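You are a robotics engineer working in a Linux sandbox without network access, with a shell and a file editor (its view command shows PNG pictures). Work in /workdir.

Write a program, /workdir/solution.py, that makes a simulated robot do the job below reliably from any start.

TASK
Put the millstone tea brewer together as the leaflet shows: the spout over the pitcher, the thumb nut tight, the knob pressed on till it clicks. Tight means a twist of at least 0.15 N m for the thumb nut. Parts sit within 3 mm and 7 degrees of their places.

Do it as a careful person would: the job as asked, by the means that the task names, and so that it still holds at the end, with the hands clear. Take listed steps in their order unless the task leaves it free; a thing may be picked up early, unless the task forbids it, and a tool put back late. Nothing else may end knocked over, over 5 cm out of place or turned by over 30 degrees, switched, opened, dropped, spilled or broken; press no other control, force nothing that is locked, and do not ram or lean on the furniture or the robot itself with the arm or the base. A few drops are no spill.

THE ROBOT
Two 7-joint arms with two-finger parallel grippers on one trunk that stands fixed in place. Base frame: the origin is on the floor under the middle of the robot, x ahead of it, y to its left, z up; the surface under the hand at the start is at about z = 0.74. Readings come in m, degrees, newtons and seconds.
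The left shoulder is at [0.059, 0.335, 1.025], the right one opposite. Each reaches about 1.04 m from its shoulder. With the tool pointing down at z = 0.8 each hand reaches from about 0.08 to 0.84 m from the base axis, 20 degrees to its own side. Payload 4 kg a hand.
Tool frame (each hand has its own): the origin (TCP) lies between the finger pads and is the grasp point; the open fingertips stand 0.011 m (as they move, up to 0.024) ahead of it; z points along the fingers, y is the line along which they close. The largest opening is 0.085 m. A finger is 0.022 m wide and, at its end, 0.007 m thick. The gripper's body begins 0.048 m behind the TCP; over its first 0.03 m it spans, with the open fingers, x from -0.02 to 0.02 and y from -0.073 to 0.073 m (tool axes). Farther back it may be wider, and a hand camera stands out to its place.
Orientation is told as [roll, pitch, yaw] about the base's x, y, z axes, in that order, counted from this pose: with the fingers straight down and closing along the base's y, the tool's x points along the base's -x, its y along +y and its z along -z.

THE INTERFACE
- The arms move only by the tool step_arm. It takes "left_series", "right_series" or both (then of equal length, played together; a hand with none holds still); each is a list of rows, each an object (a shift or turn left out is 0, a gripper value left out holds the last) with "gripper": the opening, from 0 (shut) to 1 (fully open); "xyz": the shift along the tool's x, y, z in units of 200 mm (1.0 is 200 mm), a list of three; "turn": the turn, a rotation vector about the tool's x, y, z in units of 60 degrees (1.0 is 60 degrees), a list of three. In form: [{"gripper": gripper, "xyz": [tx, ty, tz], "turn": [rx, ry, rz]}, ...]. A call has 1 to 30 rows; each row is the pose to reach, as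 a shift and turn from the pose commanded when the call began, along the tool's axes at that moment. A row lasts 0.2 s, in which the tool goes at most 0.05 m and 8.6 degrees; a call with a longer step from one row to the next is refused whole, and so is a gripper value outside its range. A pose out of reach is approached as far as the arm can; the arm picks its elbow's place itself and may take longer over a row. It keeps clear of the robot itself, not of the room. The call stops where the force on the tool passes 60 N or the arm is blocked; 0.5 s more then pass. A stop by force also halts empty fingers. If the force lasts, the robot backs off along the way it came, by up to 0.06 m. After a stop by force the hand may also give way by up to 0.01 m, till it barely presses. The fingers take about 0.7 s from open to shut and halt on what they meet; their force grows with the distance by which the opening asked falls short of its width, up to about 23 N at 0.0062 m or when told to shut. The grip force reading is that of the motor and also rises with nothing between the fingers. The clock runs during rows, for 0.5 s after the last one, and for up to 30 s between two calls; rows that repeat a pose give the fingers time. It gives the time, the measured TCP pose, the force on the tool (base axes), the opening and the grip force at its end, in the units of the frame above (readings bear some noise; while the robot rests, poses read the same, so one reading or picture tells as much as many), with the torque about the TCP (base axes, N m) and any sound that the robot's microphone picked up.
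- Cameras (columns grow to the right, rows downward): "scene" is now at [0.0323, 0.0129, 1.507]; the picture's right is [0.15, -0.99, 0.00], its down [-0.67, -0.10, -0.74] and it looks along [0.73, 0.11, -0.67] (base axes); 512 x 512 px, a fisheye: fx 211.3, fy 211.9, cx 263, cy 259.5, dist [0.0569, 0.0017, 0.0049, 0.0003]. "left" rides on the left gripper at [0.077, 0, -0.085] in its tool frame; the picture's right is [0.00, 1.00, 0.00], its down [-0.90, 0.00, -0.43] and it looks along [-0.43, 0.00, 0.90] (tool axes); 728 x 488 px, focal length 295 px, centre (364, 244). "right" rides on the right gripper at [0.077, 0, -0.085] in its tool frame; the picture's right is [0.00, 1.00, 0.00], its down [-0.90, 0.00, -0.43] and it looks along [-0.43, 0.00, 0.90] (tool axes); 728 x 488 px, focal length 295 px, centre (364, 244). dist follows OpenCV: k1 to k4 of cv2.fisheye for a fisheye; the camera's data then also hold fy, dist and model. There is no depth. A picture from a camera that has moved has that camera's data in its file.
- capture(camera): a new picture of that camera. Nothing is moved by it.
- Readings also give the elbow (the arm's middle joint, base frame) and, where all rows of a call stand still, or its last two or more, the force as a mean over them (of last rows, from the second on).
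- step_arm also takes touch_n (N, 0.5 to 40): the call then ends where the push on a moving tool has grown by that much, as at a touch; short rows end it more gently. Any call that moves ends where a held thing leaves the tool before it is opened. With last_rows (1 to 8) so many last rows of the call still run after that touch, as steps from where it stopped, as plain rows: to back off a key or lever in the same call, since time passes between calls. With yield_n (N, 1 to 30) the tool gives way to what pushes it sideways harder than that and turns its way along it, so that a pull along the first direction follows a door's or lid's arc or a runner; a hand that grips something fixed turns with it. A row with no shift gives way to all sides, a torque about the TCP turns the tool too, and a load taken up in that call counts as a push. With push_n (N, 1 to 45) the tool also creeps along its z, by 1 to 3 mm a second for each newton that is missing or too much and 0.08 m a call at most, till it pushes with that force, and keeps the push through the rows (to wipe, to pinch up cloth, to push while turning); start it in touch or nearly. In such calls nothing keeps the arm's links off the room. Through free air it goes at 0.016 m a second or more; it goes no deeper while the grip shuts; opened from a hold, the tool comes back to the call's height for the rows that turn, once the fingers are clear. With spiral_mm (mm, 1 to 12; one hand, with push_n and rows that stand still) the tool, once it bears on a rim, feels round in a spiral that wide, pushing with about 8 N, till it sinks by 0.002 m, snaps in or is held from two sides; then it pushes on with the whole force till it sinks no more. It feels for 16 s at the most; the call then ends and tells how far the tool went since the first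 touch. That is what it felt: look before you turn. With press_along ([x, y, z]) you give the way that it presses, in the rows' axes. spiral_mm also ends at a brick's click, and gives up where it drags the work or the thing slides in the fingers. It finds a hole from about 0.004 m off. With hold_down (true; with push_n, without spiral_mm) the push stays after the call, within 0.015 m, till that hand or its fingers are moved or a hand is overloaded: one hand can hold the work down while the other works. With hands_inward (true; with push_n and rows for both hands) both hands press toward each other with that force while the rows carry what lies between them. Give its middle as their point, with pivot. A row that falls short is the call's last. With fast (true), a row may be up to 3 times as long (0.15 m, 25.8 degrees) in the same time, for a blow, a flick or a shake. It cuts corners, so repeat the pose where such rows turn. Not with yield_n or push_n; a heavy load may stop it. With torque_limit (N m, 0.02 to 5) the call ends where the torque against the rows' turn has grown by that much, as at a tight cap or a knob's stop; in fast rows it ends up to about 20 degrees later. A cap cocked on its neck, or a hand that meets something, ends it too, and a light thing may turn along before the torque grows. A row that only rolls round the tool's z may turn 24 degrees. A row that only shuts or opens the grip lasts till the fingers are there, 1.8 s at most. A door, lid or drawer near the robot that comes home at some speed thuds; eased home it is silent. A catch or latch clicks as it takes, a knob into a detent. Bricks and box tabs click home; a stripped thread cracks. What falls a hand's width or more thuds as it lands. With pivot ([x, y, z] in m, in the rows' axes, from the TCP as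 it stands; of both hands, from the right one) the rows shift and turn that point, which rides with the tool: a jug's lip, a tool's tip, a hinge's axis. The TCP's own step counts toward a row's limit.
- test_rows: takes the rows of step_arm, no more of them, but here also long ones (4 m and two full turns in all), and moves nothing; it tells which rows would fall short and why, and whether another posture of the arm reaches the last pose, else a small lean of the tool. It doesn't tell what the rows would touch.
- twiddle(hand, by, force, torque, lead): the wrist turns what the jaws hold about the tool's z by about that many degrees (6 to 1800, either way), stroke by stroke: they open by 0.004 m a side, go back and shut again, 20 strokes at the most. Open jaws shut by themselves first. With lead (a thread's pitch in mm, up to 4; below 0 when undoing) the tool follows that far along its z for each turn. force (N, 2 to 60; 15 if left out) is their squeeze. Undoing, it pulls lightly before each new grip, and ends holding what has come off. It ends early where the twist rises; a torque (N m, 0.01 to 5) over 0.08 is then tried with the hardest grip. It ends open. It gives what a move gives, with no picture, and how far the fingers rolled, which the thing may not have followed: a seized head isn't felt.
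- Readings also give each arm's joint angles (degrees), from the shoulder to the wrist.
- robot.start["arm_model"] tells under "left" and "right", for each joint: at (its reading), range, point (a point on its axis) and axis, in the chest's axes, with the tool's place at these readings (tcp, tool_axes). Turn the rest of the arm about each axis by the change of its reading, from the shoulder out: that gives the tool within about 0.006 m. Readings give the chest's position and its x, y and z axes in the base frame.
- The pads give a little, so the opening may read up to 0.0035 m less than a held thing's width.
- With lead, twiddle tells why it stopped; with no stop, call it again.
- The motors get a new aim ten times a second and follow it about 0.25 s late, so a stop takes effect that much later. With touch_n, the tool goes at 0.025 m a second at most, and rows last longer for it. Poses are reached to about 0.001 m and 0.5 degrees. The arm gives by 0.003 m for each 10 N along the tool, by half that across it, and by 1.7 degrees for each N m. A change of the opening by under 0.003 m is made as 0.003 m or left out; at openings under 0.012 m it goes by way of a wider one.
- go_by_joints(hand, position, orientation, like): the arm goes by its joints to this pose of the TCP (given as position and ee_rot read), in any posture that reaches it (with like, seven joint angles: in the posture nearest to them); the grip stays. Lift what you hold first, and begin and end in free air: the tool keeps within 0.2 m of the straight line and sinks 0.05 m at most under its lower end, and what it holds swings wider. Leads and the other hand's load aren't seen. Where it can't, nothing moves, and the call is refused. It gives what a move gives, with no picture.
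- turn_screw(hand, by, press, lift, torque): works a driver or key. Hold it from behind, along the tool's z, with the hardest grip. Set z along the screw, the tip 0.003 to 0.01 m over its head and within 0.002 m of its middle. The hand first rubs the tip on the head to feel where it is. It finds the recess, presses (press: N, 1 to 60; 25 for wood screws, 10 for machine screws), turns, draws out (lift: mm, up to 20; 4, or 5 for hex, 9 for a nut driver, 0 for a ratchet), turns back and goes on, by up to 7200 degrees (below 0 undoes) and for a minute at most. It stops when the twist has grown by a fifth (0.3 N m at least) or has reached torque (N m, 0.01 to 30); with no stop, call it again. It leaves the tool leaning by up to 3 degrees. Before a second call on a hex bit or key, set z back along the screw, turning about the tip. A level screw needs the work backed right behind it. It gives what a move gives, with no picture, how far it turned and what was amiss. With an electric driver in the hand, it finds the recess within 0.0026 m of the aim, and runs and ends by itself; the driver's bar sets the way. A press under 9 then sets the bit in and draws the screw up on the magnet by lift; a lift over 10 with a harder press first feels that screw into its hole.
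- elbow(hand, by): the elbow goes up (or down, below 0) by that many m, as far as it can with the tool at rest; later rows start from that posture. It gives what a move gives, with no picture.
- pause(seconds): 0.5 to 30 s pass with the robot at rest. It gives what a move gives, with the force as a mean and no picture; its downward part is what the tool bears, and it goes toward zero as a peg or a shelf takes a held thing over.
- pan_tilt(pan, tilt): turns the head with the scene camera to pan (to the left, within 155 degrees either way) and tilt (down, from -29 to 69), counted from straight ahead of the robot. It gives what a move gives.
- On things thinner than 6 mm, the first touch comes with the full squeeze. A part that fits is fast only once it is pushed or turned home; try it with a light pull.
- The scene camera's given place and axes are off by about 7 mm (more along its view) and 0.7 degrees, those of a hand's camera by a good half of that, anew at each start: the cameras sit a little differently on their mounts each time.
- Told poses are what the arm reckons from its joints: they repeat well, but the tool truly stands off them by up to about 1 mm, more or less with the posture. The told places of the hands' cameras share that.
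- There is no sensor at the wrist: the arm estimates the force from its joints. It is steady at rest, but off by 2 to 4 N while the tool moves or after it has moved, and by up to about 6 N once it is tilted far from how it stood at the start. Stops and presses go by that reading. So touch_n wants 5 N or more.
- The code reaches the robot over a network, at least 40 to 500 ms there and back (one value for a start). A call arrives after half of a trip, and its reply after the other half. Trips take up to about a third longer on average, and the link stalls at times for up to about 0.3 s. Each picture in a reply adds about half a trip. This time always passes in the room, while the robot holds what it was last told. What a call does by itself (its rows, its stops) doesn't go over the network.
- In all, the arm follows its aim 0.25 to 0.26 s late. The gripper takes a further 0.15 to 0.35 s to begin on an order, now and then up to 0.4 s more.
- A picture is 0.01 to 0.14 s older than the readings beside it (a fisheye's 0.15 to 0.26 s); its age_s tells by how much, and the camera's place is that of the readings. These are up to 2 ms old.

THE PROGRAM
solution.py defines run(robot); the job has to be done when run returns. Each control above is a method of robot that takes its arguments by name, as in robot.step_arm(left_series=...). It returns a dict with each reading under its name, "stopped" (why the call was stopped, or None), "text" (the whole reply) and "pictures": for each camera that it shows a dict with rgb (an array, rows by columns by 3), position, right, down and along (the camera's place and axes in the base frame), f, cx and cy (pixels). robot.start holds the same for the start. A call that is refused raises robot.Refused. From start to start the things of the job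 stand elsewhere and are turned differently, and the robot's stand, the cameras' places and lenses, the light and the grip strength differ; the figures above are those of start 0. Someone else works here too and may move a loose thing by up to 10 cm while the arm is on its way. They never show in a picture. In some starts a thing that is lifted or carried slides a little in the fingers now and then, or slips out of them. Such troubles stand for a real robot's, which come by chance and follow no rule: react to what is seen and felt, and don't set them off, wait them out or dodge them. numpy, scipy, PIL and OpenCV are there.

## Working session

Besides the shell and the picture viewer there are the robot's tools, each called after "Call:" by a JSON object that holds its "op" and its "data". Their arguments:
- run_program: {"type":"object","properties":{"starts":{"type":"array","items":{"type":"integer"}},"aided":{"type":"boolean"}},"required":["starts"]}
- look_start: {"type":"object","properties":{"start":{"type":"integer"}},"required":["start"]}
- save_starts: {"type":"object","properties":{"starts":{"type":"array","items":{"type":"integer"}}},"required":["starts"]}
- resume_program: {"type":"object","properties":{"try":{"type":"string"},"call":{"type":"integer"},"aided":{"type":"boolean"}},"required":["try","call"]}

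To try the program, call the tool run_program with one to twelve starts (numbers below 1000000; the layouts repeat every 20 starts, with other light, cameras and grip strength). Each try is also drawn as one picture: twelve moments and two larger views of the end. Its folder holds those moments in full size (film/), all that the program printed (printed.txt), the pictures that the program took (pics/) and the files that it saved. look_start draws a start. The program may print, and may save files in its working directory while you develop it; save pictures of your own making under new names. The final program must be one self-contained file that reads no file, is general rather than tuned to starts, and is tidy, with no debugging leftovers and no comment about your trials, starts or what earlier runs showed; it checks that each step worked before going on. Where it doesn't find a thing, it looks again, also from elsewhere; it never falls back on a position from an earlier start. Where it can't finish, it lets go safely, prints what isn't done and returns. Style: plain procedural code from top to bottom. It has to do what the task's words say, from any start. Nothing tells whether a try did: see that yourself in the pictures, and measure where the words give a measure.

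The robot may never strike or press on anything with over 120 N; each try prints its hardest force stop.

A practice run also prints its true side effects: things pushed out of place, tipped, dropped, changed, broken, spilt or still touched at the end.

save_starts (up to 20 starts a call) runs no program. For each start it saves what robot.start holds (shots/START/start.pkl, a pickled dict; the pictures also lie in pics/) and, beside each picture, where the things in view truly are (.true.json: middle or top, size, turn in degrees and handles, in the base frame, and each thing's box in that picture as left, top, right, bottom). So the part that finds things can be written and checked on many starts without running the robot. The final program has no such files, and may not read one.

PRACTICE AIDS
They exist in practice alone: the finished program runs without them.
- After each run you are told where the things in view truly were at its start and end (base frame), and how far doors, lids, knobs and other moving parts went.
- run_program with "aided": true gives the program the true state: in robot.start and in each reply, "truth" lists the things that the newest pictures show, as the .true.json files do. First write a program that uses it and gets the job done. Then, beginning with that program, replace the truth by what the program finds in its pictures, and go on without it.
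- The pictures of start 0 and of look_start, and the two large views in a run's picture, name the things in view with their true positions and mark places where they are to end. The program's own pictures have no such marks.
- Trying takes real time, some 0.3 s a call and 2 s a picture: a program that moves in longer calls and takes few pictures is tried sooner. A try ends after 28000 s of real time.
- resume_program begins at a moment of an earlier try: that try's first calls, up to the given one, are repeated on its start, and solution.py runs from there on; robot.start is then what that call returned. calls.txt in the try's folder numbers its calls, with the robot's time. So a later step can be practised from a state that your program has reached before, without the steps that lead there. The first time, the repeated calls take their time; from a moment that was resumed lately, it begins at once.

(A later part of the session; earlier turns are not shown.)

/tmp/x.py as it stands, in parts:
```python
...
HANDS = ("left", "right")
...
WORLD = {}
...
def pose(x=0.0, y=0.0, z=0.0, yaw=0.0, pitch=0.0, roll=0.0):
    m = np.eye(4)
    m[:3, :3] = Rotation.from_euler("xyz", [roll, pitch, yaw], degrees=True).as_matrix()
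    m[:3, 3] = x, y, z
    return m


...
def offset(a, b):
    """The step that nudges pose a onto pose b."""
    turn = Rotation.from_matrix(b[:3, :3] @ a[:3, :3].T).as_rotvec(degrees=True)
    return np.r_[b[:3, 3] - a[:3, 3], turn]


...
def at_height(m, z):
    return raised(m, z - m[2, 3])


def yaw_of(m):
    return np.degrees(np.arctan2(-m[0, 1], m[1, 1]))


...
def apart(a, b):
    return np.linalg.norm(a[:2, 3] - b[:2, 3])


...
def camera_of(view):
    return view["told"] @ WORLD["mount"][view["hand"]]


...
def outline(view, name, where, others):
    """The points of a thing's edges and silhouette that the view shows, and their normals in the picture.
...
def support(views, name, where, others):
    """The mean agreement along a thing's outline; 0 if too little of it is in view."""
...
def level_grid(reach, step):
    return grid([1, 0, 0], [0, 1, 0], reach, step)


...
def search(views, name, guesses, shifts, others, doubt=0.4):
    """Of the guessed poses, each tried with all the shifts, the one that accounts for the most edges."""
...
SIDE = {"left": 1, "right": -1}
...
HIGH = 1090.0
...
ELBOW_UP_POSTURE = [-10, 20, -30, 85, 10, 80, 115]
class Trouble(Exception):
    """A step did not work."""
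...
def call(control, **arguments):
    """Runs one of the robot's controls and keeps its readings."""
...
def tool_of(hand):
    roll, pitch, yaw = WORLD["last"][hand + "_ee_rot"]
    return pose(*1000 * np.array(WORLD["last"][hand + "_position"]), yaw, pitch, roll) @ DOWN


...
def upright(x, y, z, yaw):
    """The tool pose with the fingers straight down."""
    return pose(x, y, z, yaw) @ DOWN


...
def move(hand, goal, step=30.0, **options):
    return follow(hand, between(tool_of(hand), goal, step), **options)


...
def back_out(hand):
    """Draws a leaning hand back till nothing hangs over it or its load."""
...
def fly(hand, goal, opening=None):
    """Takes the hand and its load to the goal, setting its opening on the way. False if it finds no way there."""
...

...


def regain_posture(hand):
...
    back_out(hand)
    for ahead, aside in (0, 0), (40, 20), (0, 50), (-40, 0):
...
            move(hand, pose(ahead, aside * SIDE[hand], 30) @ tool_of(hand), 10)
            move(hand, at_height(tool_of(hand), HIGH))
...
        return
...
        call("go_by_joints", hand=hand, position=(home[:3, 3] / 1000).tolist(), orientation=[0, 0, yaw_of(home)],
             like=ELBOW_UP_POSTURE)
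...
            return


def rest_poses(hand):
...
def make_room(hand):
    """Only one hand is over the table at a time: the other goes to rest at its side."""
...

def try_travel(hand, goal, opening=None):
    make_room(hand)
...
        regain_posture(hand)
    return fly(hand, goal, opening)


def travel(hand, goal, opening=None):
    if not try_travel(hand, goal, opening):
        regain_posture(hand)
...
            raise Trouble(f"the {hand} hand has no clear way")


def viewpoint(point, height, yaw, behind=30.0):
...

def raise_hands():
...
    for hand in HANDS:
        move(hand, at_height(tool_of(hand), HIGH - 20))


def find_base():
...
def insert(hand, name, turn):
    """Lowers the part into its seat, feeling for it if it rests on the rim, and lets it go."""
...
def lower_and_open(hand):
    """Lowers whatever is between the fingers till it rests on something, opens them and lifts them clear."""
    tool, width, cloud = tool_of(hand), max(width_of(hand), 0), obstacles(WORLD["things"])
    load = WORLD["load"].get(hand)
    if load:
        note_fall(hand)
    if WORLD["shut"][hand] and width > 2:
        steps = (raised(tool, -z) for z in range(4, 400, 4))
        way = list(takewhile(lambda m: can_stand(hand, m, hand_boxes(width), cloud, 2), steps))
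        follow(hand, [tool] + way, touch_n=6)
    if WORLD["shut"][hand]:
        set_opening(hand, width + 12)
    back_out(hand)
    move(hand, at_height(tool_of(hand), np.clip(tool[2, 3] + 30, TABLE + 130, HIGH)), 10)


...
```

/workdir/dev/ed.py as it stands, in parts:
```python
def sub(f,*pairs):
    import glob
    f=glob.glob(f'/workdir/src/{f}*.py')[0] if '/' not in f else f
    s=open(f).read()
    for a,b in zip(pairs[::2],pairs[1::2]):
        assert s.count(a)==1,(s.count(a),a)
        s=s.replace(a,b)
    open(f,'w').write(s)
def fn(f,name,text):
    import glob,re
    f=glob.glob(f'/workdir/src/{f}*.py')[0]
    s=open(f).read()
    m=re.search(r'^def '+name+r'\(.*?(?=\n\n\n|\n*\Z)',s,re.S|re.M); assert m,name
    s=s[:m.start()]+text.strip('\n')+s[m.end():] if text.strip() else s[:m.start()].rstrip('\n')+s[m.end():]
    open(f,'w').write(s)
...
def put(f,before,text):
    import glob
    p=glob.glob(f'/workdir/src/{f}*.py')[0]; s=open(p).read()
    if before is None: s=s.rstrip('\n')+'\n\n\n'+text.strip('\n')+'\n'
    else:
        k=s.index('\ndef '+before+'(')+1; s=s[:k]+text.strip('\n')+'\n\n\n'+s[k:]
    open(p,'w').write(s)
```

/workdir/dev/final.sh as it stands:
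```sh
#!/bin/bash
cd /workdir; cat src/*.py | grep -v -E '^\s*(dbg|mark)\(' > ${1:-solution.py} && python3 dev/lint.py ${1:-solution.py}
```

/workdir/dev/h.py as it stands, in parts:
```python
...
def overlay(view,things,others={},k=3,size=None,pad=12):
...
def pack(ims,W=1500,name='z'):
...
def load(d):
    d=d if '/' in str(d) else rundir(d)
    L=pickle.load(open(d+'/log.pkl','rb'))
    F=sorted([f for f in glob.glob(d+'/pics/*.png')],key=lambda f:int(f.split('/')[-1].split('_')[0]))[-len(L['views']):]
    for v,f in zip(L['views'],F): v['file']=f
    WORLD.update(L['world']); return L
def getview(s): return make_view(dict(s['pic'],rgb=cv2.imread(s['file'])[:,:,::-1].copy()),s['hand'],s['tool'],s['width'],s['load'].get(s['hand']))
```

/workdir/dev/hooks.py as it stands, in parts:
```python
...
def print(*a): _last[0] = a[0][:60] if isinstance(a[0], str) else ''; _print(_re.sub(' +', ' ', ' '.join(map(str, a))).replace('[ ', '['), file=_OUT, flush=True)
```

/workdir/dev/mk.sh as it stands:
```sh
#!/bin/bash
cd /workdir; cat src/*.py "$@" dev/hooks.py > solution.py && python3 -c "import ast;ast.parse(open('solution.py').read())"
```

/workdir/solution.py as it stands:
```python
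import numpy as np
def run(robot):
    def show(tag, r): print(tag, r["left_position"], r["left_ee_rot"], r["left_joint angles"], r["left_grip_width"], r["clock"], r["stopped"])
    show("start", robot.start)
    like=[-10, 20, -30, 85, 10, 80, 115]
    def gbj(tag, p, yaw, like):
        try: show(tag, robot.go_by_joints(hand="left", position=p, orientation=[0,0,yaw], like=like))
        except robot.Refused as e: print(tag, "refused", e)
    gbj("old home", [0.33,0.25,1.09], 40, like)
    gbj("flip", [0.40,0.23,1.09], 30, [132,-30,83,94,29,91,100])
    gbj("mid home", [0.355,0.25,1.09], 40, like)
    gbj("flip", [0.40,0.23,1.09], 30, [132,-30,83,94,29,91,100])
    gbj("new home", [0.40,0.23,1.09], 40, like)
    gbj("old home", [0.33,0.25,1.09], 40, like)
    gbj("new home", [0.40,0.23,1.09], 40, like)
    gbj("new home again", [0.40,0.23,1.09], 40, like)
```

```bash
cd /workdir; cat > /tmp/e3.py <<'E'
import sys; sys.path.insert(0,'dev')
from ed import *
put('40','regain_posture','''
def is_backwards(hand):
    """Whether the shoulder has tipped over to its other side, where its first joint soon comes to its end."""
    first, second = WORLD["last"][hand + "_joint angles"][:2]
    return second < -10 or abs(first) > 130
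''')
fn('40','regain_posture','''
def regain_posture(hand):
    """Takes the hand high over the table, and there the arm into its usual posture."""
    homes = [upright(x, 250 * SIDE[hand], HIGH, 40 * SIDE[hand]) for x in (360, 335, 385)]
    back_out(hand)
    for ahead, aside in (0, 0), (40, 20), (0, 50), (-40, 0):
        if tool_of(hand)[2, 3] < HIGH - 30:
            move(hand, pose(ahead, aside * SIDE[hand], 30) @ tool_of(hand), 10)
            move(hand, at_height(tool_of(hand), HIGH))
    if tool_of(hand)[2, 3] < HIGH - 80:
        return
    move(hand, pose(*offset(tool_of(hand), homes[0])[:3]) @ tool_of(hand))
    for home in homes:
        call("go_by_joints", hand=hand, position=(home[:3, 3] / 1000).tolist(), orientation=[0, 0, yaw_of(home)],
             like=ELBOW_UP_POSTURE)
        if abs(WORLD["last"][hand + "_joint angles"][0]) < 70:
            return
''')
fn('40','try_travel','''
def try_travel(hand, goal, opening=None):
    make_room(hand)
    if is_backwards(hand) and hand not in WORLD["load"]:
        regain_posture(hand)
    return fly(hand, goal, opening)
''')
fn('40','travel','''
def travel(hand, goal, opening=None):
    if not try_travel(hand, goal, opening):
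        regain_posture(hand)
        if not fly(hand, goal, opening):
            raise Trouble(f"the {hand} hand has no clear way")
''')
fn('50','raise_hands','''
def raise_hands():
    """Lifts both hands above the leaflet's top."""
    for hand in HANDS:
        move(hand, at_height(tool_of(hand), HIGH - 20))
''')
sub('70','for z in range(4, 200, 4))','for z in range(4, 400, 4))')
E
python3 /tmp/e3.py; dev/final.sh /tmp/x.py; cat > dev/t53.py <<'E'
exec(open('/workdir/dev/h.py').read())
L=load('runs/038_start133')
for i,s in enumerate(L['views']):
    if 56<=i<=60: print(i,s['n'],s['tag'],s['hand'],s['tool'][:3,3].round(),round(yaw_of(s['tool'])),s['things'].get('cup',np.eye(4))[:3,3])
ims=[]
for i in (58,59):
    s=L['views'][i]; v=getview(s); th=s['things']
    if 'cup' in th:
        WORLD['things']=th; print(i,len(outline(v,'cup',th['cup'],th)[0]),apart(th['cup'],camera_of(v)),support([v],'cup',search([v],'cup',[th['cup']],level_grid(3,1.5),th),th)); ims.append(overlay(v,{'cup':th['cup']},th,size=400,pad=40))
pack(ims,900)
E
python3 dev/t53.py
```

```text
unused set()
2035 lines
56 286 look_from<look_over<look_round left [440. 314. 865.] 112 [445.76 -52.43 740.  ]
57 290 look_from<look_over<look_round left [462. 307. 865.] 28 [445.76 -52.43 740.  ]
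58 355 look_from<view_from_above<reach_for left [466.   4. 871.] 70 [445.76 -52.43 740.  ]
59 359 look_from<view_from_hover<reach_for left [446. -52. 807.] 70 [445.76 -52.43 740.  ]
60 364 look_from<look_over<look_round left [462. -56. 955.] -12 [0. 0. 0.]
58 264 11.597367093125422 0.2448870213926977
59 342 69.53106857743278 0.10616217739663295
```

```bash
cd /workdir; dev/final.sh /tmp/final_040.py; dev/mk.sh; cp -r src /tmp/src_040
```

```text
unused set()
2035 lines
```

Call:
{"op": "run_program", "data": {"starts": [133,47,136,137,138,139,140,141,142,143,154,161]}}

```text
start 133: the program ran to its end; ended at 1027 s after 561 calls; force stops 0; side effects: none; picture: runs/040_start133/film.png
truly, at the start (base frame, m): brewer base middle [0.406, 0.099, 0.749], turned -87.0 degrees; brewer pillar middle [0.505, 0.314, 0.788], turned 107.0 degrees; brewer pitcher middle [0.417, 0.266, 0.764], turned 159.0 degrees; brewer cup middle [0.446, -0.068, 0.754], turned -103.0 degrees; spouted mill bed middle [0.297, 0.3, 0.75], turned 0.0 degrees; nylon washer middle [0.309, 0.132, 0.768], turned 93.0 degrees; millstone bowl middle [0.373, -0.162, 0.771], turned -23.0 degrees; crank handle middle [0.326, -0.002, 0.766], turned 171.0 degrees; infuser basket middle [0.27, -0.043, 0.758], turned -92.0 degrees; millstone lid middle [0.23, -0.143, 0.752], turned 5.0 degrees; thumb nut middle [0.232, 0.171, 0.746], turned -93.0 degrees; lid knob middle [0.487, 0.243, 0.75], turned -45.0 degrees; boxed caddy middle [0.485, -0.32, 0.76], turned -86.0 degrees; oolong packet middle [0.385, -0.32, 0.757], turned -86.0 degrees; carton leaflet middle [0.625, -0.545, 0.886], turned -90.0 degrees; brewer leaflet middle [0.616, 0.057, 0.886], turned -86.0 degrees
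truly, at the end (base frame, m): brewer base middle [0.406, 0.099, 0.749], turned -87.0 degrees; brewer pitcher middle [0.407, 0.083, 0.778], turned -176.0 degrees; brewer cup middle [0.409, 0.018, 0.768], turned -101.0 degrees; spouted mill bed middle [0.404, 0.15, 0.832], turned -87.0 degrees; millstone bowl middle [0.403, 0.174, 0.859], turned 92.0 degrees; crank handle middle [0.402, 0.206, 0.894], turned -158.0 degrees; millstone lid middle [0.402, 0.162, 0.904], turned 45.0 degrees; lid knob middle [0.402, 0.162, 0.918], turned -43.0 degrees; shipping carton back bottom flap middle [0.301, -0.665, 0.751], turned to 0.0 degrees (shut 90.0, open 0.0); shipping carton front bottom flap middle [0.301, -0.525, 0.742], turned to 0.0 degrees (shut 90.0, open 0.0); shipping carton left bottom flap middle [0.305, -0.495, 0.748], turned to 0.0 degrees (shut 90.0, open 0.0); shipping carton back wall middle [0.385, -0.665, 0.751], turned to 178.0 degrees (shut 90.0, open 0.0); shipping carton middle [0.385, -0.525, 0.742], turned -90.0 degrees; shipping carton left wall middle [0.385, -0.495, 0.748], turned to 2.0 degrees (shut 90.0, open 0.0); shipping carton back top flap middle [0.469, -0.665, 0.751], turned to 0.0 degrees (shut 90.0, open 0.0); shipping carton front top flap middle [0.469, -0.525, 0.742], turned to 0.0 degrees (shut 90.0, open 0.0)
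truly, parts that move: shipping carton back bottom flap turns from 90 (shut) to 0 (open) degrees: 0 at the start, 0 to 0 on the way, 0 at the end; shipping carton front bottom flap turns from 90 (shut) to 0 (open) degrees: 0 at the start, 0 to 0 on the way, 0 at the end; shipping carton left bottom flap turns from 90 (shut) to 0 (open) degrees: 0 at the start, 0 to 0 on the way, 0 at the end; shipping carton back wall turns from 90 (shut) to 0 (open) degrees: 178 at the start, 178 to 178 on the way, 178 at the end; shipping carton left wall turns from 90 (shut) to 0 (open) degrees: 2 at the start, 2 to 2 on the way, 2 at the end; shipping carton back top flap turns from 90 (shut) to 0 (open) degrees: 0 at the start, 0 to 0 on the way, 0 at the end; shipping carton front top flap turns from 90 (shut) to 0 (open) degrees: 0 at the start, 0 to 0 on the way, 0 at the end
real 1049 cpu 90 done 11 The brewer is put together.

start 47: the program ran to its end; ended at 909 s after 513 calls; force stops 0; side effects: none; picture: runs/040_start47/film.png
truly, at the start (base frame, m): brewer base middle [0.404, 0.218, 0.749], turned -88.0 degrees; brewer pillar middle [0.503, 0.251, 0.788], turned 43.0 degrees; brewer pitcher middle [0.426, 0.401, 0.764], turned -149.0 degrees; brewer cup middle [0.466, 0.048, 0.754], turned 101.0 degrees; spouted mill bed middle [0.291, 0.409, 0.75], turned 90.0 degrees; nylon washer middle [0.299, 0.308, 0.768], turned 93.0 degrees; millstone bowl middle [0.477, -0.05, 0.771], turned 74.0 degrees; crank handle middle [0.296, 0.173, 0.766], turned 86.0 degrees; infuser basket middle [0.288, 0.111, 0.758], turned -27.0 degrees; millstone lid middle [0.389, 0.022, 0.752], turned 0.0 degrees; thumb nut middle [0.279, 0.026, 0.746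], turned 48.0 degrees; lid knob middle [0.331, -0.009, 0.75], turned 0.0 degrees; boxed caddy middle [0.485, -0.22, 0.76], turned -86.0 degrees; oolong packet middle [0.385, -0.22, 0.757], turned -86.0 degrees; brewer leaflet middle [0.626, 0.17, 0.886], turned -91.0 degrees; boxed cup pair middle [0.285, -0.22, 0.759], turned -90.0 degrees
truly, at the end (base frame, m): brewer base middle [0.404, 0.218, 0.749], turned -88.0 degrees; brewer pitcher middle [0.404, 0.201, 0.778], turned -178.0 degrees; brewer cup middle [0.406, 0.138, 0.768], turned 104.0 degrees; spouted mill bed middle [0.404, 0.27, 0.832], turned -86.0 degrees; millstone bowl middle [0.402, 0.294, 0.859], turned 92.0 degrees; crank handle middle [0.401, 0.327, 0.894], turned 119.0 degrees; millstone lid middle [0.403, 0.281, 0.904], turned 37.0 degrees; lid knob middle [0.403, 0.281, 0.918], turned 41.0 degrees; shipping carton back bottom flap middle [0.301, -0.565, 0.751], turned to 0.0 degrees (shut 90.0, open 0.0); shipping carton back wall middle [0.385, -0.565, 0.751], turned to 178.0 degrees (shut 90.0, open 0.0); shipping carton front bottom flap middle [0.301, -0.425, 0.742], turned to 0.0 degrees (shut 90.0, open 0.0); shipping carton left bottom flap middle [0.305, -0.395, 0.748], turned to 0.0 degrees (shut 90.0, open 0.0); red tape gun middle [0.379, -0.79, 0.769], turned 0.0 degrees; shipping carton back top flap middle [0.469, -0.565, 0.751], turned to 0.0 degrees (shut 90.0, open 0.0); shipping carton middle [0.385, -0.425, 0.742], turned -90.0 degrees; shipping carton left wall middle [0.385, -0.395, 0.748], turned to 2.0 degrees (shut 90.0, open 0.0)
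truly, parts that move: shipping carton back bottom flap turns from 90 (shut) to 0 (open) degrees: 0 at the start, 0 to 0 on the way, 0 at the end; shipping carton back wall turns from 90 (shut) to 0 (open) degrees: 178 at the start, 178 to 178 on the way, 178 at the end; shipping carton front bottom flap turns from 90 (shut) to 0 (open) degrees: 0 at the start, 0 to 0 on the way, 0 at the end; shipping carton left bottom flap turns from 90 (shut) to 0 (open) degrees: 0 at the start, 0 to 0 on the way, 0 at the end; shipping carton back top flap turns from 90 (shut) to 0 (open) degrees: 0 at the start, 0 to 0 on the way, 0 at the end; shipping carton left wall turns from 90 (shut) to 0 (open) degrees: 2 at the start, 2 to 2 on the way, 2 at the end
real 949 cpu 78 done 11 The brewer is put together.

start 136: the program ran to its end; ended at 1021 s after 558 calls; force stops 0; side effects: none; picture: runs/040_start136/film.png
truly, at the start (base frame, m): brewer base middle [0.515, 0.155, 0.749], turned -90.0 degrees; brewer pillar middle [0.53, 0.346, 0.788], turned 165.0 degrees; brewer pitcher middle [0.606, 0.358, 0.764], turned -177.0 degrees; brewer cup middle [0.614, 0.031, 0.754], turned 85.0 degrees; spouted mill bed middle [0.43, 0.367, 0.75], turned -86.0 degrees; nylon washer middle [0.354, 0.206, 0.768], turned 85.0 degrees; millstone bowl middle [0.514, -0.024, 0.771], turned -33.0 degrees; crank handle middle [0.453, -0.107, 0.766], turned 171.0 degrees; infuser basket middle [0.405, 0.042, 0.758], turned -174.0 degrees; millstone lid middle [0.399, -0.038, 0.752], turned -82.0 degrees; thumb nut middle [0.499, 0.183, 0.764], turned -85.0 degrees; lid knob middle [0.437, 0.165, 0.75], turned 124.0 degrees; brewer leaflet middle [0.727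, 0.161, 0.886], turned -90.0 degrees; parts holder middle [0.351, 0.164, 0.757], turned -95.0 degrees; boxed cup pair middle [0.385, -0.27, 0.759], turned -90.0 degrees; oolong packet middle [0.485, -0.27, 0.757], turned -86.0 degrees
truly, at the end (base frame, m): brewer base middle [0.515, 0.155, 0.749], turned -90.0 degrees; brewer pillar middle [0.515, 0.219, 0.796], turned -178.0 degrees; brewer pitcher middle [0.515, 0.138, 0.778], turned -180.0 degrees; brewer cup middle [0.515, 0.075, 0.768], turned 145.0 degrees; spouted mill bed middle [0.515, 0.207, 0.832], turned -88.0 degrees; millstone bowl middle [0.515, 0.23, 0.859], turned 89.0 degrees; crank handle middle [0.515, 0.262, 0.894], turned -151.0 degrees; infuser basket middle [0.515, 0.219, 0.88], turned -152.0 degrees; millstone lid middle [0.515, 0.219, 0.904], turned -52.0 degrees; lid knob middle [0.515, 0.219, 0.918], turned -46.0 degrees; shipping carton back bottom flap middle [0.401, -0.615, 0.751], turned to 0.0 degrees (shut 90.0, open 0.0); shipping carton front bottom flap middle [0.401, -0.475, 0.742], turned to 0.0 degrees (shut 90.0, open 0.0); shipping carton left bottom flap middle [0.405, -0.445, 0.748], turned to 0.0 degrees (shut 90.0, open 0.0); shipping carton back wall middle [0.485, -0.615, 0.751], turned to 178.0 degrees (shut 90.0, open 0.0); shipping carton left wall middle [0.485, -0.445, 0.748], turned to 2.0 degrees (shut 90.0, open 0.0); shipping carton back top flap middle [0.569, -0.615, 0.751], turned to 0.0 degrees (shut 90.0, open 0.0)
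truly, parts that move: shipping carton back bottom flap turns from 90 (shut) to 0 (open) degrees: 0 at the start, 0 to 0 on the way, 0 at the end; shipping carton front bottom flap turns from 90 (shut) to 0 (open) degrees: 0 at the start, 0 to 0 on the way, 0 at the end; shipping carton left bottom flap turns from 90 (shut) to 0 (open) degrees: 0 at the start, 0 to 0 on the way, 0 at the end; shipping carton back wall turns from 90 (shut) to 0 (open) degrees: 178 at the start, 178 to 178 on the way, 178 at the end; shipping carton left wall turns from 90 (shut) to 0 (open) degrees: 2 at the start, 2 to 2 on the way, 2 at the end; shipping carton back top flap turns from 90 (shut) to 0 (open) degrees: 0 at the start, 0 to 0 on the way, 0 at the end
real 1062 cpu 101 done 11 The brewer is put together.

start 137: the program ran to its end; ended at 842 s after 558 calls; force stops 0; side effects: none; picture: runs/040_start137/film.png
truly, at the start (base frame, m): brewer base middle [0.515, 0.155, 0.749], turned -90.0 degrees; brewer pillar middle [0.488, 0.366, 0.788], turned 82.0 degrees; brewer pitcher middle [0.575, 0.344, 0.764], turned 171.0 degrees; brewer cup middle [0.56, -0.033, 0.754], turned 95.0 degrees; spouted mill bed middle [0.402, 0.326, 0.75], turned -91.0 degrees; nylon washer middle [0.411, 0.22, 0.768], turned 98.0 degrees; millstone bowl middle [0.551, -0.13, 0.771], turned -136.0 degrees; crank handle middle [0.372, -0.037, 0.766], turned 174.0 degrees; infuser basket middle [0.443, -0.036, 0.758], turned 81.0 degrees; millstone lid middle [0.45, -0.144, 0.752], turned -176.0 degrees; thumb nut middle [0.492, 0.239, 0.764], turned 163.0 degrees; lid knob middle [0.606, 0.266, 0.75], turned -50.0 degrees; oolong packet middle [0.485,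 -0.27, 0.757], turned -86.0 degrees; boxed caddy middle [0.585, -0.27, 0.76], turned -86.0 degrees; boxed cup pair middle [0.385, -0.27, 0.759], turned -90.0 degrees; shipping carton left wall middle [0.485, -0.445, 0.748], turned to 2.0 degrees (shut 90.0, open 0.0)
truly, at the end (base frame, m): brewer base middle [0.515, 0.155, 0.749], turned -90.0 degrees; brewer pitcher middle [0.514, 0.14, 0.778], turned -179.0 degrees; brewer cup middle [0.515, 0.076, 0.768], turned 101.0 degrees; spouted mill bed middle [0.515, 0.207, 0.832], turned -90.0 degrees; millstone bowl middle [0.515, 0.231, 0.859], turned 90.0 degrees; crank handle middle [0.515, 0.264, 0.894], turned -147.0 degrees; millstone lid middle [0.515, 0.218, 0.904], turned -134.0 degrees; lid knob middle [0.515, 0.218, 0.918], turned -80.0 degrees; shipping carton back bottom flap middle [0.401, -0.615, 0.751], turned to 0.0 degrees (shut 90.0, open 0.0); shipping carton front bottom flap middle [0.401, -0.475, 0.742], turned to 0.0 degrees (shut 90.0, open 0.0); shipping carton left bottom flap middle [0.405, -0.445, 0.748], turned to 0.0 degrees (shut 90.0, open 0.0); shipping carton back wall middle [0.485, -0.615, 0.751], turned to 178.0 degrees (shut 90.0, open 0.0); shipping carton middle [0.485, -0.475, 0.742], turned -90.0 degrees; shipping carton left wall middle [0.485, -0.445, 0.748], turned to 2.0 degrees (shut 90.0, open 0.0); shipping carton back top flap middle [0.569, -0.615, 0.751], turned to 0.0 degrees (shut 90.0, open 0.0); red tape gun middle [0.479, -0.839, 0.769], turned 0.0 degrees
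truly, parts that move: shipping carton left wall turns from 90 (shut) to 0 (open) degrees: 2 at the start, 2 to 2 on the way, 2 at the end; shipping carton back bottom flap turns from 90 (shut) to 0 (open) degrees: 0 at the start, 0 to 0 on the way, 0 at the end; shipping carton front bottom flap turns from 90 (shut) to 0 (open) degrees: 0 at the start, 0 to 0 on the way, 0 at the end; shipping carton left bottom flap turns from 90 (shut) to 0 (open) degrees: 0 at the start, 0 to 0 on the way, 0 at the end; shipping carton back wall turns from 90 (shut) to 0 (open) degrees: 178 at the start, 178 to 178 on the way, 178 at the end; shipping carton left top flap turns from 90 (shut) to 0 (open) degrees: 0 at the start, 0 to 0 on the way, 0 at the end; shipping carton back top flap turns from 90 (shut) to 0 (open) degrees: 0 at the start, 0 to 0 on the way, 0 at the end
real 933 cpu 97 done 11 The brewer is put together.

start 138: the program ran to its end; ended at 938 s after 607 calls; force stops 0; side effects: none; picture: runs/040_start138/film.png
truly, at the start (base frame, m): brewer base middle [0.407, 0.045, 0.749], turned -92.0 degrees; brewer pillar middle [0.43, 0.29, 0.788], turned -45.0 degrees; brewer pitcher middle [0.512, 0.209, 0.764], turned -110.0 degrees; brewer cup middle [0.442, -0.108, 0.754], turned 86.0 degrees; spouted mill bed middle [0.307, 0.263, 0.75], turned 116.0 degrees; nylon washer middle [0.238, 0.089, 0.768], turned 93.0 degrees; millstone bowl middle [0.344, -0.223, 0.771], turned 130.0 degrees; crank handle middle [0.321, 0.147, 0.766], turned -49.0 degrees; infuser basket middle [0.275, -0.086, 0.758], turned -78.0 degrees; millstone lid middle [0.249, -0.21, 0.752], turned 93.0 degrees; thumb nut middle [0.238, 0.199,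 0.746], turned -140.0 degrees; lid knob middle [0.517, -0.023, 0.75], turned 7.0 degrees; boxed caddy middle [0.485, -0.37, 0.76], turned -86.0 degrees; oolong packet middle [0.385, -0.37, 0.757], turned -86.0 degrees; shipping carton left top flap middle [0.465, -0.545, 0.748], turned to 0.0 degrees (shut 90.0, open 0.0); carton leaflet middle [0.625, -0.595, 0.886], turned -90.0 degrees
truly, at the end (base frame, m): brewer base middle [0.407, 0.045, 0.749], turned -92.0 degrees; brewer pitcher middle [0.406, 0.029, 0.778], turned 178.0 degrees; brewer cup middle [0.404, -0.034, 0.768], turned 94.0 degrees; spouted mill bed middle [0.41, 0.097, 0.832], turned -92.0 degrees; millstone bowl middle [0.41, 0.12, 0.859], turned 87.0 degrees; crank handle middle [0.413, 0.152, 0.894], turned 24.0 degrees; infuser basket middle [0.409, 0.109, 0.88], turned -78.0 degrees; millstone lid middle [0.409, 0.11, 0.904], turned 130.0 degrees; lid knob middle [0.409, 0.11, 0.918], turned 25.0 degrees; shipping carton front bottom flap middle [0.301, -0.575, 0.742], turned to 0.0 degrees (shut 90.0, open 0.0); shipping carton left bottom flap middle [0.305, -0.545, 0.748], turned to 0.0 degrees (shut 90.0, open 0.0); shipping carton back bottom flap middle [0.301, -0.715, 0.751], turned to 0.0 degrees (shut 90.0, open 0.0); shipping carton left wall middle [0.385, -0.545, 0.748], turned to 2.0 degrees (shut 90.0, open 0.0); shipping carton back wall middle [0.385, -0.715, 0.751], turned to 178.0 degrees (shut 90.0, open 0.0); boxed cup pair middle [0.285, -0.37, 0.759], turned -90.0 degrees; shipping carton left top flap middle [0.465, -0.545, 0.748], turned to 0.0 degrees (shut 90.0, open 0.0)
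truly, parts that move: shipping carton left top flap turns from 90 (shut) to 0 (open) degrees: 0 at the start, 0 to 0 on the way, 0 at the end; shipping carton front bottom flap turns from 90 (shut) to 0 (open) degrees: 0 at the start, 0 to 0 on the way, 0 at the end; shipping carton left bottom flap turns from 90 (shut) to 0 (open) degrees: 0 at the start, 0 to 0 on the way, 0 at the end; shipping carton back bottom flap turns from 90 (shut) to 0 (open) degrees: 0 at the start, 0 to 0 on the way, 0 at the end; shipping carton left wall turns from 90 (shut) to 0 (open) degrees: 2 at the start, 2 to 2 on the way, 2 at the end; shipping carton back wall turns from 90 (shut) to 0 (open) degrees: 178 at the start, 178 to 178 on the way, 178 at the end
real 1031 cpu 83 done 11 The brewer is put together.

start 139: the program ran to its end; ended at 962 s after 616 calls; force stops 0; side effects: none; picture: runs/040_start139/film.png
truly, at the start (base frame, m): brewer base middle [0.529, 0.154, 0.749], turned -91.0 degrees; brewer pillar middle [0.501, 0.353, 0.788], turned -179.0 degrees; brewer pitcher middle [0.594, 0.349, 0.764], turned -44.0 degrees; brewer cup middle [0.473, -0.041, 0.754], turned -130.0 degrees; spouted mill bed middle [0.361, 0.377, 0.75], turned -140.0 degrees; nylon washer middle [0.407, 0.213, 0.768], turned 86.0 degrees; millstone bowl middle [0.492, -0.151, 0.771], turned -146.0 degrees; crank handle middle [0.626, 0.194, 0.766], turned -146.0 degrees; infuser basket middle [0.401, 0.049, 0.758], turned 77.0 degrees; millstone lid middle [0.375, -0.083, 0.752], turned -42.0 degrees; thumb nut middle [0.547, 0.159, 0.764], turned 54.0 degrees; lid knob middle [0.612, 0.261, 0.75], turned -45.0 degrees; parts holder middle [0.404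, 0.171, 0.757], turned -94.0 degrees; brewer leaflet middle [0.722, 0.148, 0.886], turned -91.0 degrees; oolong packet middle [0.485, -0.27, 0.757], turned -86.0 degrees; boxed caddy middle [0.585, -0.27, 0.76], turned -86.0 degrees
truly, at the end (base frame, m): brewer base middle [0.529, 0.154, 0.749], turned -91.0 degrees; brewer pillar middle [0.531, 0.218, 0.796], turned -180.0 degrees; brewer pitcher middle [0.53, 0.138, 0.778], turned -177.0 degrees; brewer cup middle [0.528, 0.074, 0.768], turned -121.0 degrees; spouted mill bed middle [0.53, 0.206, 0.832], turned -90.0 degrees; millstone bowl middle [0.531, 0.231, 0.859], turned 88.0 degrees; crank handle middle [0.533, 0.263, 0.894], turned -86.0 degrees; infuser basket middle [0.531, 0.219, 0.88], turned 105.0 degrees; millstone lid middle [0.53, 0.219, 0.904], turned -7.0 degrees; lid knob middle [0.53, 0.219, 0.918], turned -53.0 degrees; shipping carton back bottom flap middle [0.401, -0.615, 0.751], turned to 0.0 degrees (shut 90.0, open 0.0); shipping carton front bottom flap middle [0.401, -0.475, 0.742], turned to 0.0 degrees (shut 90.0, open 0.0); shipping carton left bottom flap middle [0.405, -0.445, 0.748], turned to 0.0 degrees (shut 90.0, open 0.0); shipping carton back wall middle [0.485, -0.615, 0.751], turned to 178.0 degrees (shut 90.0, open 0.0); shipping carton left wall middle [0.485, -0.445, 0.748], turned to 2.0 degrees (shut 90.0, open 0.0); shipping carton back top flap middle [0.569, -0.615, 0.751], turned to 0.0 degrees (shut 90.0, open 0.0)
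truly, parts that move: shipping carton back bottom flap turns from 90 (shut) to 0 (open) degrees: 0 at the start, 0 to 0 on the way, 0 at the end; shipping carton front bottom flap turns from 90 (shut) to 0 (open) degrees: 0 at the start, 0 to 0 on the way, 0 at the end; shipping carton left bottom flap turns from 90 (shut) to 0 (open) degrees: 0 at the start, 0 to 0 on the way, 0 at the end; shipping carton back wall turns from 90 (shut) to 0 (open) degrees: 178 at the start, 178 to 178 on the way, 178 at the end; shipping carton left wall turns from 90 (shut) to 0 (open) degrees: 2 at the start, 2 to 2 on the way, 2 at the end; shipping carton back top flap turns from 90 (shut) to 0 (open) degrees: 0 at the start, 0 to 0 on the way, 0 at the end
real 1042 cpu 109 done 11 The brewer is put together.

start 140: the program ran to its end; ended at 819 s after 536 calls; force stops 0; side effects: none; picture: runs/040_start140/film.png
truly, at the start (base frame, m): brewer base middle [0.609, 0.209, 0.749], turned 84.0 degrees; brewer pillar middle [0.592, 0.382, 0.788], turned -86.0 degrees; brewer pitcher middle [0.664, 0.419, 0.764], turned -160.0 degrees; brewer cup middle [0.429, -0.102, 0.754], turned -57.0 degrees; spouted mill bed middle [0.461, 0.381, 0.75], turned 63.0 degrees; nylon washer middle [0.45, 0.269, 0.768], turned 90.0 degrees; millstone bowl middle [0.629, 0.024, 0.771], turned -159.0 degrees; crank handle middle [0.382, 0.164, 0.766], turned -123.0 degrees; infuser basket middle [0.451, 0.102, 0.758], turned 68.0 degrees; millstone lid middle [0.549, -0.076, 0.752], turned 84.0 degrees; thumb nut middle [0.646, 0.233, 0.764], turned -99.0 degrees; lid knob middle [0.51, 0.022, 0.75], turned 69.0 degrees; boxed cup pair middle [0.435, -0.22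, 0.759], turned -90.0 degrees; parts holder middle [0.45, 0.227, 0.757], turned -90.0 degrees; oolong packet middle [0.535, -0.22, 0.757], turned -86.0 degrees; boxed caddy middle [0.635, -0.22, 0.76], turned -86.0 degrees
truly, at the end (base frame, m): brewer base middle [0.609, 0.209, 0.749], turned 84.0 degrees; brewer pillar middle [0.602, 0.146, 0.796], turned -95.0 degrees; brewer pitcher middle [0.61, 0.225, 0.778], turned -8.0 degrees; brewer cup middle [0.618, 0.29, 0.768], turned -26.0 degrees; spouted mill bed middle [0.603, 0.157, 0.832], turned 86.0 degrees; millstone bowl middle [0.601, 0.134, 0.859], turned -96.0 degrees; crank handle middle [0.598, 0.102, 0.894], turned -116.0 degrees; infuser basket middle [0.602, 0.146, 0.88], turned 78.0 degrees; millstone lid middle [0.603, 0.146, 0.904], turned 109.0 degrees; lid knob middle [0.603, 0.146, 0.918], turned 81.0 degrees; shipping carton back bottom flap middle [0.451, -0.565, 0.751], turned to 0.0 degrees (shut 90.0, open 0.0); shipping carton front bottom flap middle [0.451, -0.425, 0.742], turned to 0.0 degrees (shut 90.0, open 0.0); shipping carton back wall middle [0.535, -0.565, 0.751], turned to 178.0 degrees (shut 90.0, open 0.0); shipping carton left bottom flap middle [0.455, -0.395, 0.748], turned to 0.0 degrees (shut 90.0, open 0.0); red tape gun middle [0.529, -0.789, 0.769], turned 0.0 degrees; shipping carton left wall middle [0.535, -0.395, 0.748], turned to 2.0 degrees (shut 90.0, open 0.0)
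truly, parts that move: shipping carton left bottom flap turns from 90 (shut) to 0 (open) degrees: 0 at the start, 0 to 0 on the way, 0 at the end; shipping carton back bottom flap turns from 90 (shut) to 0 (open) degrees: 0 at the start, 0 to 0 on the way, 0 at the end; shipping carton front bottom flap turns from 90 (shut) to 0 (open) degrees: 0 at the start, 0 to 0 on the way, 0 at the end; shipping carton back wall turns from 90 (shut) to 0 (open) degrees: 178 at the start, 178 to 178 on the way, 178 at the end; shipping carton left wall turns from 90 (shut) to 0 (open) degrees: 2 at the start, 2 to 2 on the way, 2 at the end
real 882 cpu 80 done 11 The brewer is put together.

start 141: the program ran to its end; ended at 861 s after 560 calls; force stops 0; side effects: none; picture: runs/040_start141/film.png
truly, at the start (base frame, m): brewer base middle [0.514, 0.036, 0.749], turned -37.0 degrees; brewer pillar middle [0.475, 0.243, 0.788], turned -151.0 degrees; brewer pitcher middle [0.416, 0.168, 0.764], turned -61.0 degrees; brewer cup middle [0.654, 0.061, 0.754], turned -47.0 degrees; spouted mill bed middle [0.303, 0.111, 0.75], turned 22.0 degrees; nylon washer middle [0.443, -0.053, 0.768], turned 120.0 degrees; millstone bowl middle [0.693, -0.035, 0.771], turned 133.0 degrees; crank handle middle [0.603, 0.085, 0.766], turned -133.0 degrees; infuser basket middle [0.637, -0.207, 0.758], turned -42.0 degrees; millstone lid middle [0.715, -0.137, 0.752], turned 44.0 degrees; thumb nut middle [0.34, 0.154, 0.746], turned -30.0 degrees; lid knob middle [0.359, 0.196, 0.75], turned -35.0 degrees; brewer leaflet middle [0.686, 0.198, 0.886], turned -45.0 degrees; parts holder middle [0.464, -0.09, 0.757], turned -60.0 degrees; boxed cup pair middle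 [0.746, -0.343, 0.759], turned -45.0 degrees; oolong packet middle [0.817, -0.272, 0.757], turned -41.0 degrees
truly, at the end (base frame, m): brewer base middle [0.514, 0.036, 0.749], turned -37.0 degrees; brewer pitcher middle [0.527, 0.027, 0.778], turned -127.0 degrees; brewer cup middle [0.578, -0.011, 0.768], turned 21.0 degrees; spouted mill bed middle [0.472, 0.067, 0.832], turned -36.0 degrees; millstone bowl middle [0.453, 0.082, 0.859], turned 143.0 degrees; crank handle middle [0.427, 0.102, 0.894], turned -132.0 degrees; infuser basket middle [0.463, 0.075, 0.88], turned -14.0 degrees; millstone lid middle [0.462, 0.075, 0.904], turned 77.0 degrees; lid knob middle [0.462, 0.075, 0.918], turned -42.0 degrees
real 929 cpu 85 done 11 The brewer is put together.

start 142: the program ran to its end; ended at 884 s after 535 calls; force stops 0; side effects: none; picture: runs/040_start142/film.png
truly, at the start (base frame, m): brewer base middle [0.508, 0.213, 0.749], turned -86.0 degrees; brewer pillar middle [0.606, 0.28, 0.788], turned -15.0 degrees; brewer pitcher middle [0.59, 0.404, 0.764], turned -26.0 degrees; brewer cup middle [0.608, 0.111, 0.754], turned 89.0 degrees; spouted mill bed middle [0.354, 0.39, 0.75], turned -83.0 degrees; nylon washer middle [0.397, 0.27, 0.768], turned 88.0 degrees; millstone bowl middle [0.567, -0.021, 0.771], turned 111.0 degrees; crank handle middle [0.415, 0.036, 0.766], turned -85.0 degrees; infuser basket middle [0.354, 0.104, 0.758], turned 105.0 degrees; millstone lid middle [0.37, -0.029, 0.752], turned 133.0 degrees; thumb nut middle [0.343, 0.209, 0.746], turned 146.0 degrees; lid knob middle [0.478, 0.403, 0.75], turned -117.0 degrees; boxed caddy middle [0.585, -0.22, 0.76], turned -86.0 degrees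; oolong packet middle [0.485, -0.22, 0.757], turned -86.0 degrees; parts holder middle [0.395, 0.228, 0.757], turned -92.0 degrees; boxed cup pair middle [0.385, -0.22, 0.759], turned -90.0 degrees
truly, at the end (base frame, m): brewer base middle [0.508, 0.213, 0.749], turned -86.0 degrees; brewer pillar middle [0.504, 0.277, 0.796], turned 4.0 degrees; brewer pitcher middle [0.51, 0.197, 0.778], turned -174.0 degrees; brewer cup middle [0.514, 0.133, 0.768], turned 149.0 degrees; spouted mill bed middle [0.504, 0.265, 0.832], turned -86.0 degrees; millstone bowl middle [0.503, 0.288, 0.859], turned 94.0 degrees; crank handle middle [0.501, 0.32, 0.894], turned -50.0 degrees; millstone lid middle [0.504, 0.276, 0.904], turned 176.0 degrees; lid knob middle [0.504, 0.276, 0.918], turned -162.0 degrees; shipping carton back bottom flap middle [0.401, -0.565, 0.751], turned to 0.0 degrees (shut 90.0, open 0.0); shipping carton front bottom flap middle [0.401, -0.425, 0.742], turned to 0.0 degrees (shut 90.0, open 0.0); shipping carton back wall middle [0.485, -0.565, 0.751], turned to 178.0 degrees (shut 90.0, open 0.0); shipping carton left bottom flap middle [0.405, -0.395, 0.748], turned to 0.0 degrees (shut 90.0, open 0.0); red tape gun middle [0.479, -0.79, 0.769], turned 0.0 degrees; shipping carton middle [0.485, -0.425, 0.742], turned -90.0 degrees; shipping carton left wall middle [0.485, -0.395, 0.748], turned to 2.0 degrees (shut 90.0, open 0.0)
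truly, parts that move: shipping carton back bottom flap turns from 90 (shut) to 0 (open) degrees: 0 at the start, 0 to 0 on the way, 0 at the end; shipping carton front bottom flap turns from 90 (shut) to 0 (open) degrees: 0 at the start, 0 to 0 on the way, 0 at the end; shipping carton back wall turns from 90 (shut) to 0 (open) degrees: 178 at the start, 178 to 178 on the way, 178 at the end; shipping carton left bottom flap turns from 90 (shut) to 0 (open) degrees: 0 at the start, 0 to 0 on the way, 0 at the end; shipping carton left wall turns from 90 (shut) to 0 (open) degrees: 2 at the start, 2 to 2 on the way, 2 at the end
real 932 cpu 81 done 11 The brewer is put together.

start 143: the program ran to its end; ended at 770 s after 508 calls; force stops 0; side effects: none; picture: runs/040_start143/film.png
truly, at the start (base frame, m): brewer base middle [0.472, 0.12, 0.749], turned -91.0 degrees; brewer pillar middle [0.544, 0.282, 0.788], turned 49.0 degrees; brewer pitcher middle [0.466, 0.292, 0.764], turned -91.0 degrees; brewer cup middle [0.568, 0.044, 0.754], turned 90.0 degrees; spouted mill bed middle [0.296, 0.335, 0.75], turned -31.0 degrees; nylon washer middle [0.331, 0.204, 0.768], turned 89.0 degrees; millstone bowl middle [0.473, -0.063, 0.771], turned 162.0 degrees; crank handle middle [0.382, 0.039, 0.766], turned -169.0 degrees; infuser basket middle [0.312, 0.028, 0.758], turned -127.0 degrees; millstone lid middle [0.345, -0.145, 0.752], turned 30.0 degrees; thumb nut middle [0.411, 0.374, 0.746], turned -174.0 degrees; lid knob middle [0.396, -0.069, 0.75], turned -8.0 degrees; boxed caddy middle [0.535, -0.27, 0.76], turned -86.0 degrees; brewer leaflet middle [0.675, 0.155, 0.886], turned -90.0 degrees; oolong packet middle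 [0.435, -0.27, 0.757], turned -86.0 degrees; boxed cup pair middle [0.335, -0.27, 0.759], turned -90.0 degrees
truly, at the end (base frame, m): brewer base middle [0.473, 0.12, 0.749], turned -91.0 degrees; brewer pitcher middle [0.472, 0.103, 0.778], turned -178.0 degrees; brewer cup middle [0.47, 0.04, 0.768], turned 138.0 degrees; spouted mill bed middle [0.474, 0.172, 0.832], turned -90.0 degrees; millstone bowl middle [0.474, 0.195, 0.859], turned 88.0 degrees; crank handle middle [0.475, 0.228, 0.894], turned -141.0 degrees; millstone lid middle [0.473, 0.184, 0.904], turned 65.0 degrees; lid knob middle [0.473, 0.184, 0.918], turned 20.0 degrees; shipping carton back bottom flap middle [0.351, -0.615, 0.751], turned to 0.0 degrees (shut 90.0, open 0.0); shipping carton front bottom flap middle [0.351, -0.475, 0.742], turned to 0.0 degrees (shut 90.0, open 0.0); shipping carton back wall middle [0.435, -0.615, 0.751], turned to 178.0 degrees (shut 90.0, open 0.0); shipping carton left bottom flap middle [0.355, -0.445, 0.748], turned to 0.0 degrees (shut 90.0, open 0.0); shipping carton left wall middle [0.435, -0.445, 0.748], turned to 2.0 degrees (shut 90.0, open 0.0); shipping carton back top flap middle [0.519, -0.615, 0.751], turned to 0.0 degrees (shut 90.0, open 0.0); red tape gun middle [0.429, -0.84, 0.769], turned 0.0 degrees; shipping carton front top flap middle [0.519, -0.475, 0.742], turned to 0.0 degrees (shut 90.0, open 0.0)
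truly, parts that move: shipping carton back bottom flap turns from 90 (shut) to 0 (open) degrees: 0 at the start, 0 to 0 on the way, 0 at the end; shipping carton front bottom flap turns from 90 (shut) to 0 (open) degrees: 0 at the start, 0 to 0 on the way, 0 at the end; shipping carton back wall turns from 90 (shut) to 0 (open) degrees: 178 at the start, 178 to 178 on the way, 178 at the end; shipping carton left bottom flap turns from 90 (shut) to 0 (open) degrees: 0 at the start, 0 to 0 on the way, 0 at the end; shipping carton left wall turns from 90 (shut) to 0 (open) degrees: 2 at the start, 2 to 2 on the way, 2 at the end; shipping carton back top flap turns from 90 (shut) to 0 (open) degrees: 0 at the start, 0 to 0 on the way, 0 at the end; shipping carton front top flap turns from 90 (shut) to 0 (open) degrees: 0 at the start, 0 to 0 on the way, 0 at the end
real 879 cpu 81 done 11 The brewer is put together.

start 154: the program ran to its end; ended at 917 s after 563 calls; force stops 0; side effects: none; picture: runs/040_start154/film.png
truly, at the start (base frame, m): brewer base middle [0.415, 0.005, 0.749], turned -90.0 degrees; brewer pillar middle [0.238, -0.066, 0.788], turned -1.0 degrees; brewer pitcher middle [0.479, 0.167, 0.764], turned -19.0 degrees; brewer cup middle [0.345, -0.291, 0.754], turned 110.0 degrees; spouted mill bed middle [0.319, 0.189, 0.75], turned 87.0 degrees; nylon washer middle [0.311, 0.071, 0.768], turned 97.0 degrees; millstone bowl middle [0.401, -0.178, 0.771], turned 58.0 degrees; infuser basket middle [0.262, -0.143, 0.758], turned 14.0 degrees; millstone lid middle [0.502, -0.214, 0.752], turned 133.0 degrees; thumb nut middle [0.213, 0.146, 0.746], turned 38.0 degrees; lid knob middle [0.52, -0.039, 0.75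], turned 176.0 degrees; brewer leaflet middle [0.628, -0.007, 0.886], turned -89.0 degrees; boxed caddy middle [0.485, -0.42, 0.76], turned -86.0 degrees; oolong packet middle [0.385, -0.42, 0.757], turned -86.0 degrees; parts holder middle [0.316, 0.029, 0.757], turned -83.0 degrees; boxed cup pair middle [0.285, -0.42, 0.759], turned -90.0 degrees
truly, at the end (base frame, m): brewer base middle [0.415, 0.005, 0.749], turned -90.0 degrees; brewer pillar middle [0.415, 0.069, 0.796], turned 2.0 degrees; brewer pitcher middle [0.415, -0.011, 0.778], turned -178.0 degrees; brewer cup middle [0.415, -0.076, 0.768], turned 130.0 degrees; spouted mill bed middle [0.415, 0.057, 0.832], turned -88.0 degrees; nylon washer middle [0.415, 0.07, 0.83], turned 108.0 degrees; millstone bowl middle [0.415, 0.081, 0.859], turned 90.0 degrees; crank handle middle [0.416, 0.113, 0.894], turned 76.0 degrees; infuser basket middle [0.416, 0.068, 0.88], turned 16.0 degrees; millstone lid middle [0.416, 0.069, 0.904], turned 154.0 degrees; thumb nut middle [0.415, 0.069, 0.839], turned -3.0 degrees; shipping carton left bottom flap middle [0.305, -0.595, 0.748], turned to 0.0 degrees (shut 90.0, open 0.0); shipping carton front bottom flap middle [0.301, -0.625, 0.742], turned to 0.0 degrees (shut 90.0, open 0.0); shipping carton left wall middle [0.385, -0.595, 0.748], turned to 2.0 degrees (shut 90.0, open 0.0); shipping carton back bottom flap middle [0.301, -0.765, 0.751], turned to 0.0 degrees (shut 90.0, open 0.0); shipping carton middle [0.385, -0.625, 0.742], turned -90.0 degrees
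truly, parts that move: shipping carton left bottom flap turns from 90 (shut) to 0 (open) degrees: 0 at the start, 0 to 0 on the way, 0 at the end; shipping carton front bottom flap turns from 90 (shut) to 0 (open) degrees: 0 at the start, 0 to 0 on the way, 0 at the end; shipping carton left wall turns from 90 (shut) to 0 (open) degrees: 2 at the start, 2 to 2 on the way, 2 at the end; shipping carton back bottom flap turns from 90 (shut) to 0 (open) degrees: 0 at the start, 0 to 0 on the way, 0 at the end
real 956 cpu 90 done 11 The brewer is put together.

start 161: the program ran to its end; ended at 1090 s after 603 calls; force stops 0; side effects: none; picture: runs/040_start161/film.png
truly, at the start (base frame, m): brewer base middle [0.514, 0.036, 0.749], turned -37.0 degrees; brewer pillar middle [0.475, 0.243, 0.788], turned -151.0 degrees; brewer pitcher middle [0.416, 0.168, 0.764], turned -61.0 degrees; brewer cup middle [0.654, 0.061, 0.754], turned -47.0 degrees; spouted mill bed middle [0.303, 0.111, 0.75], turned 22.0 degrees; nylon washer middle [0.443, -0.053, 0.768], turned 120.0 degrees; millstone bowl middle [0.693, -0.035, 0.771], turned 133.0 degrees; crank handle middle [0.603, 0.085, 0.766], turned -133.0 degrees; infuser basket middle [0.637, -0.207, 0.758], turned -42.0 degrees; millstone lid middle [0.715, -0.137, 0.752], turned 44.0 degrees; thumb nut middle [0.34, 0.154, 0.746], turned -30.0 degrees; lid knob middle [0.359, 0.196, 0.75], turned -35.0 degrees; parts holder middle [0.464, -0.09, 0.757], turned -60.0 degrees; brewer leaflet middle [0.686, 0.198, 0.886], turned -45.0 degrees; boxed cup pair middle [0.746, -0.343, 0.759], turned -45.0 degrees; oolong packet middle [0.817, -0.272, 0.757], turned -41.0 degrees
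truly, at the end (base frame, m): brewer base middle [0.514, 0.036, 0.749], turned -37.0 degrees; brewer pitcher middle [0.527, 0.027, 0.778], turned -126.0 degrees; brewer cup middle [0.579, -0.012, 0.768], turned -24.0 degrees; spouted mill bed middle [0.472, 0.067, 0.832], turned -36.0 degrees; millstone bowl middle [0.453, 0.081, 0.859], turned 145.0 degrees; crank handle middle [0.426, 0.099, 0.894], turned -160.0 degrees; infuser basket middle [0.462, 0.074, 0.88], turned -9.0 degrees; millstone lid middle [0.462, 0.074, 0.904], turned 71.0 degrees; lid knob middle [0.462, 0.074, 0.918], turned -42.0 degrees
real 1073 cpu 94 done 11 The brewer is put together.
```

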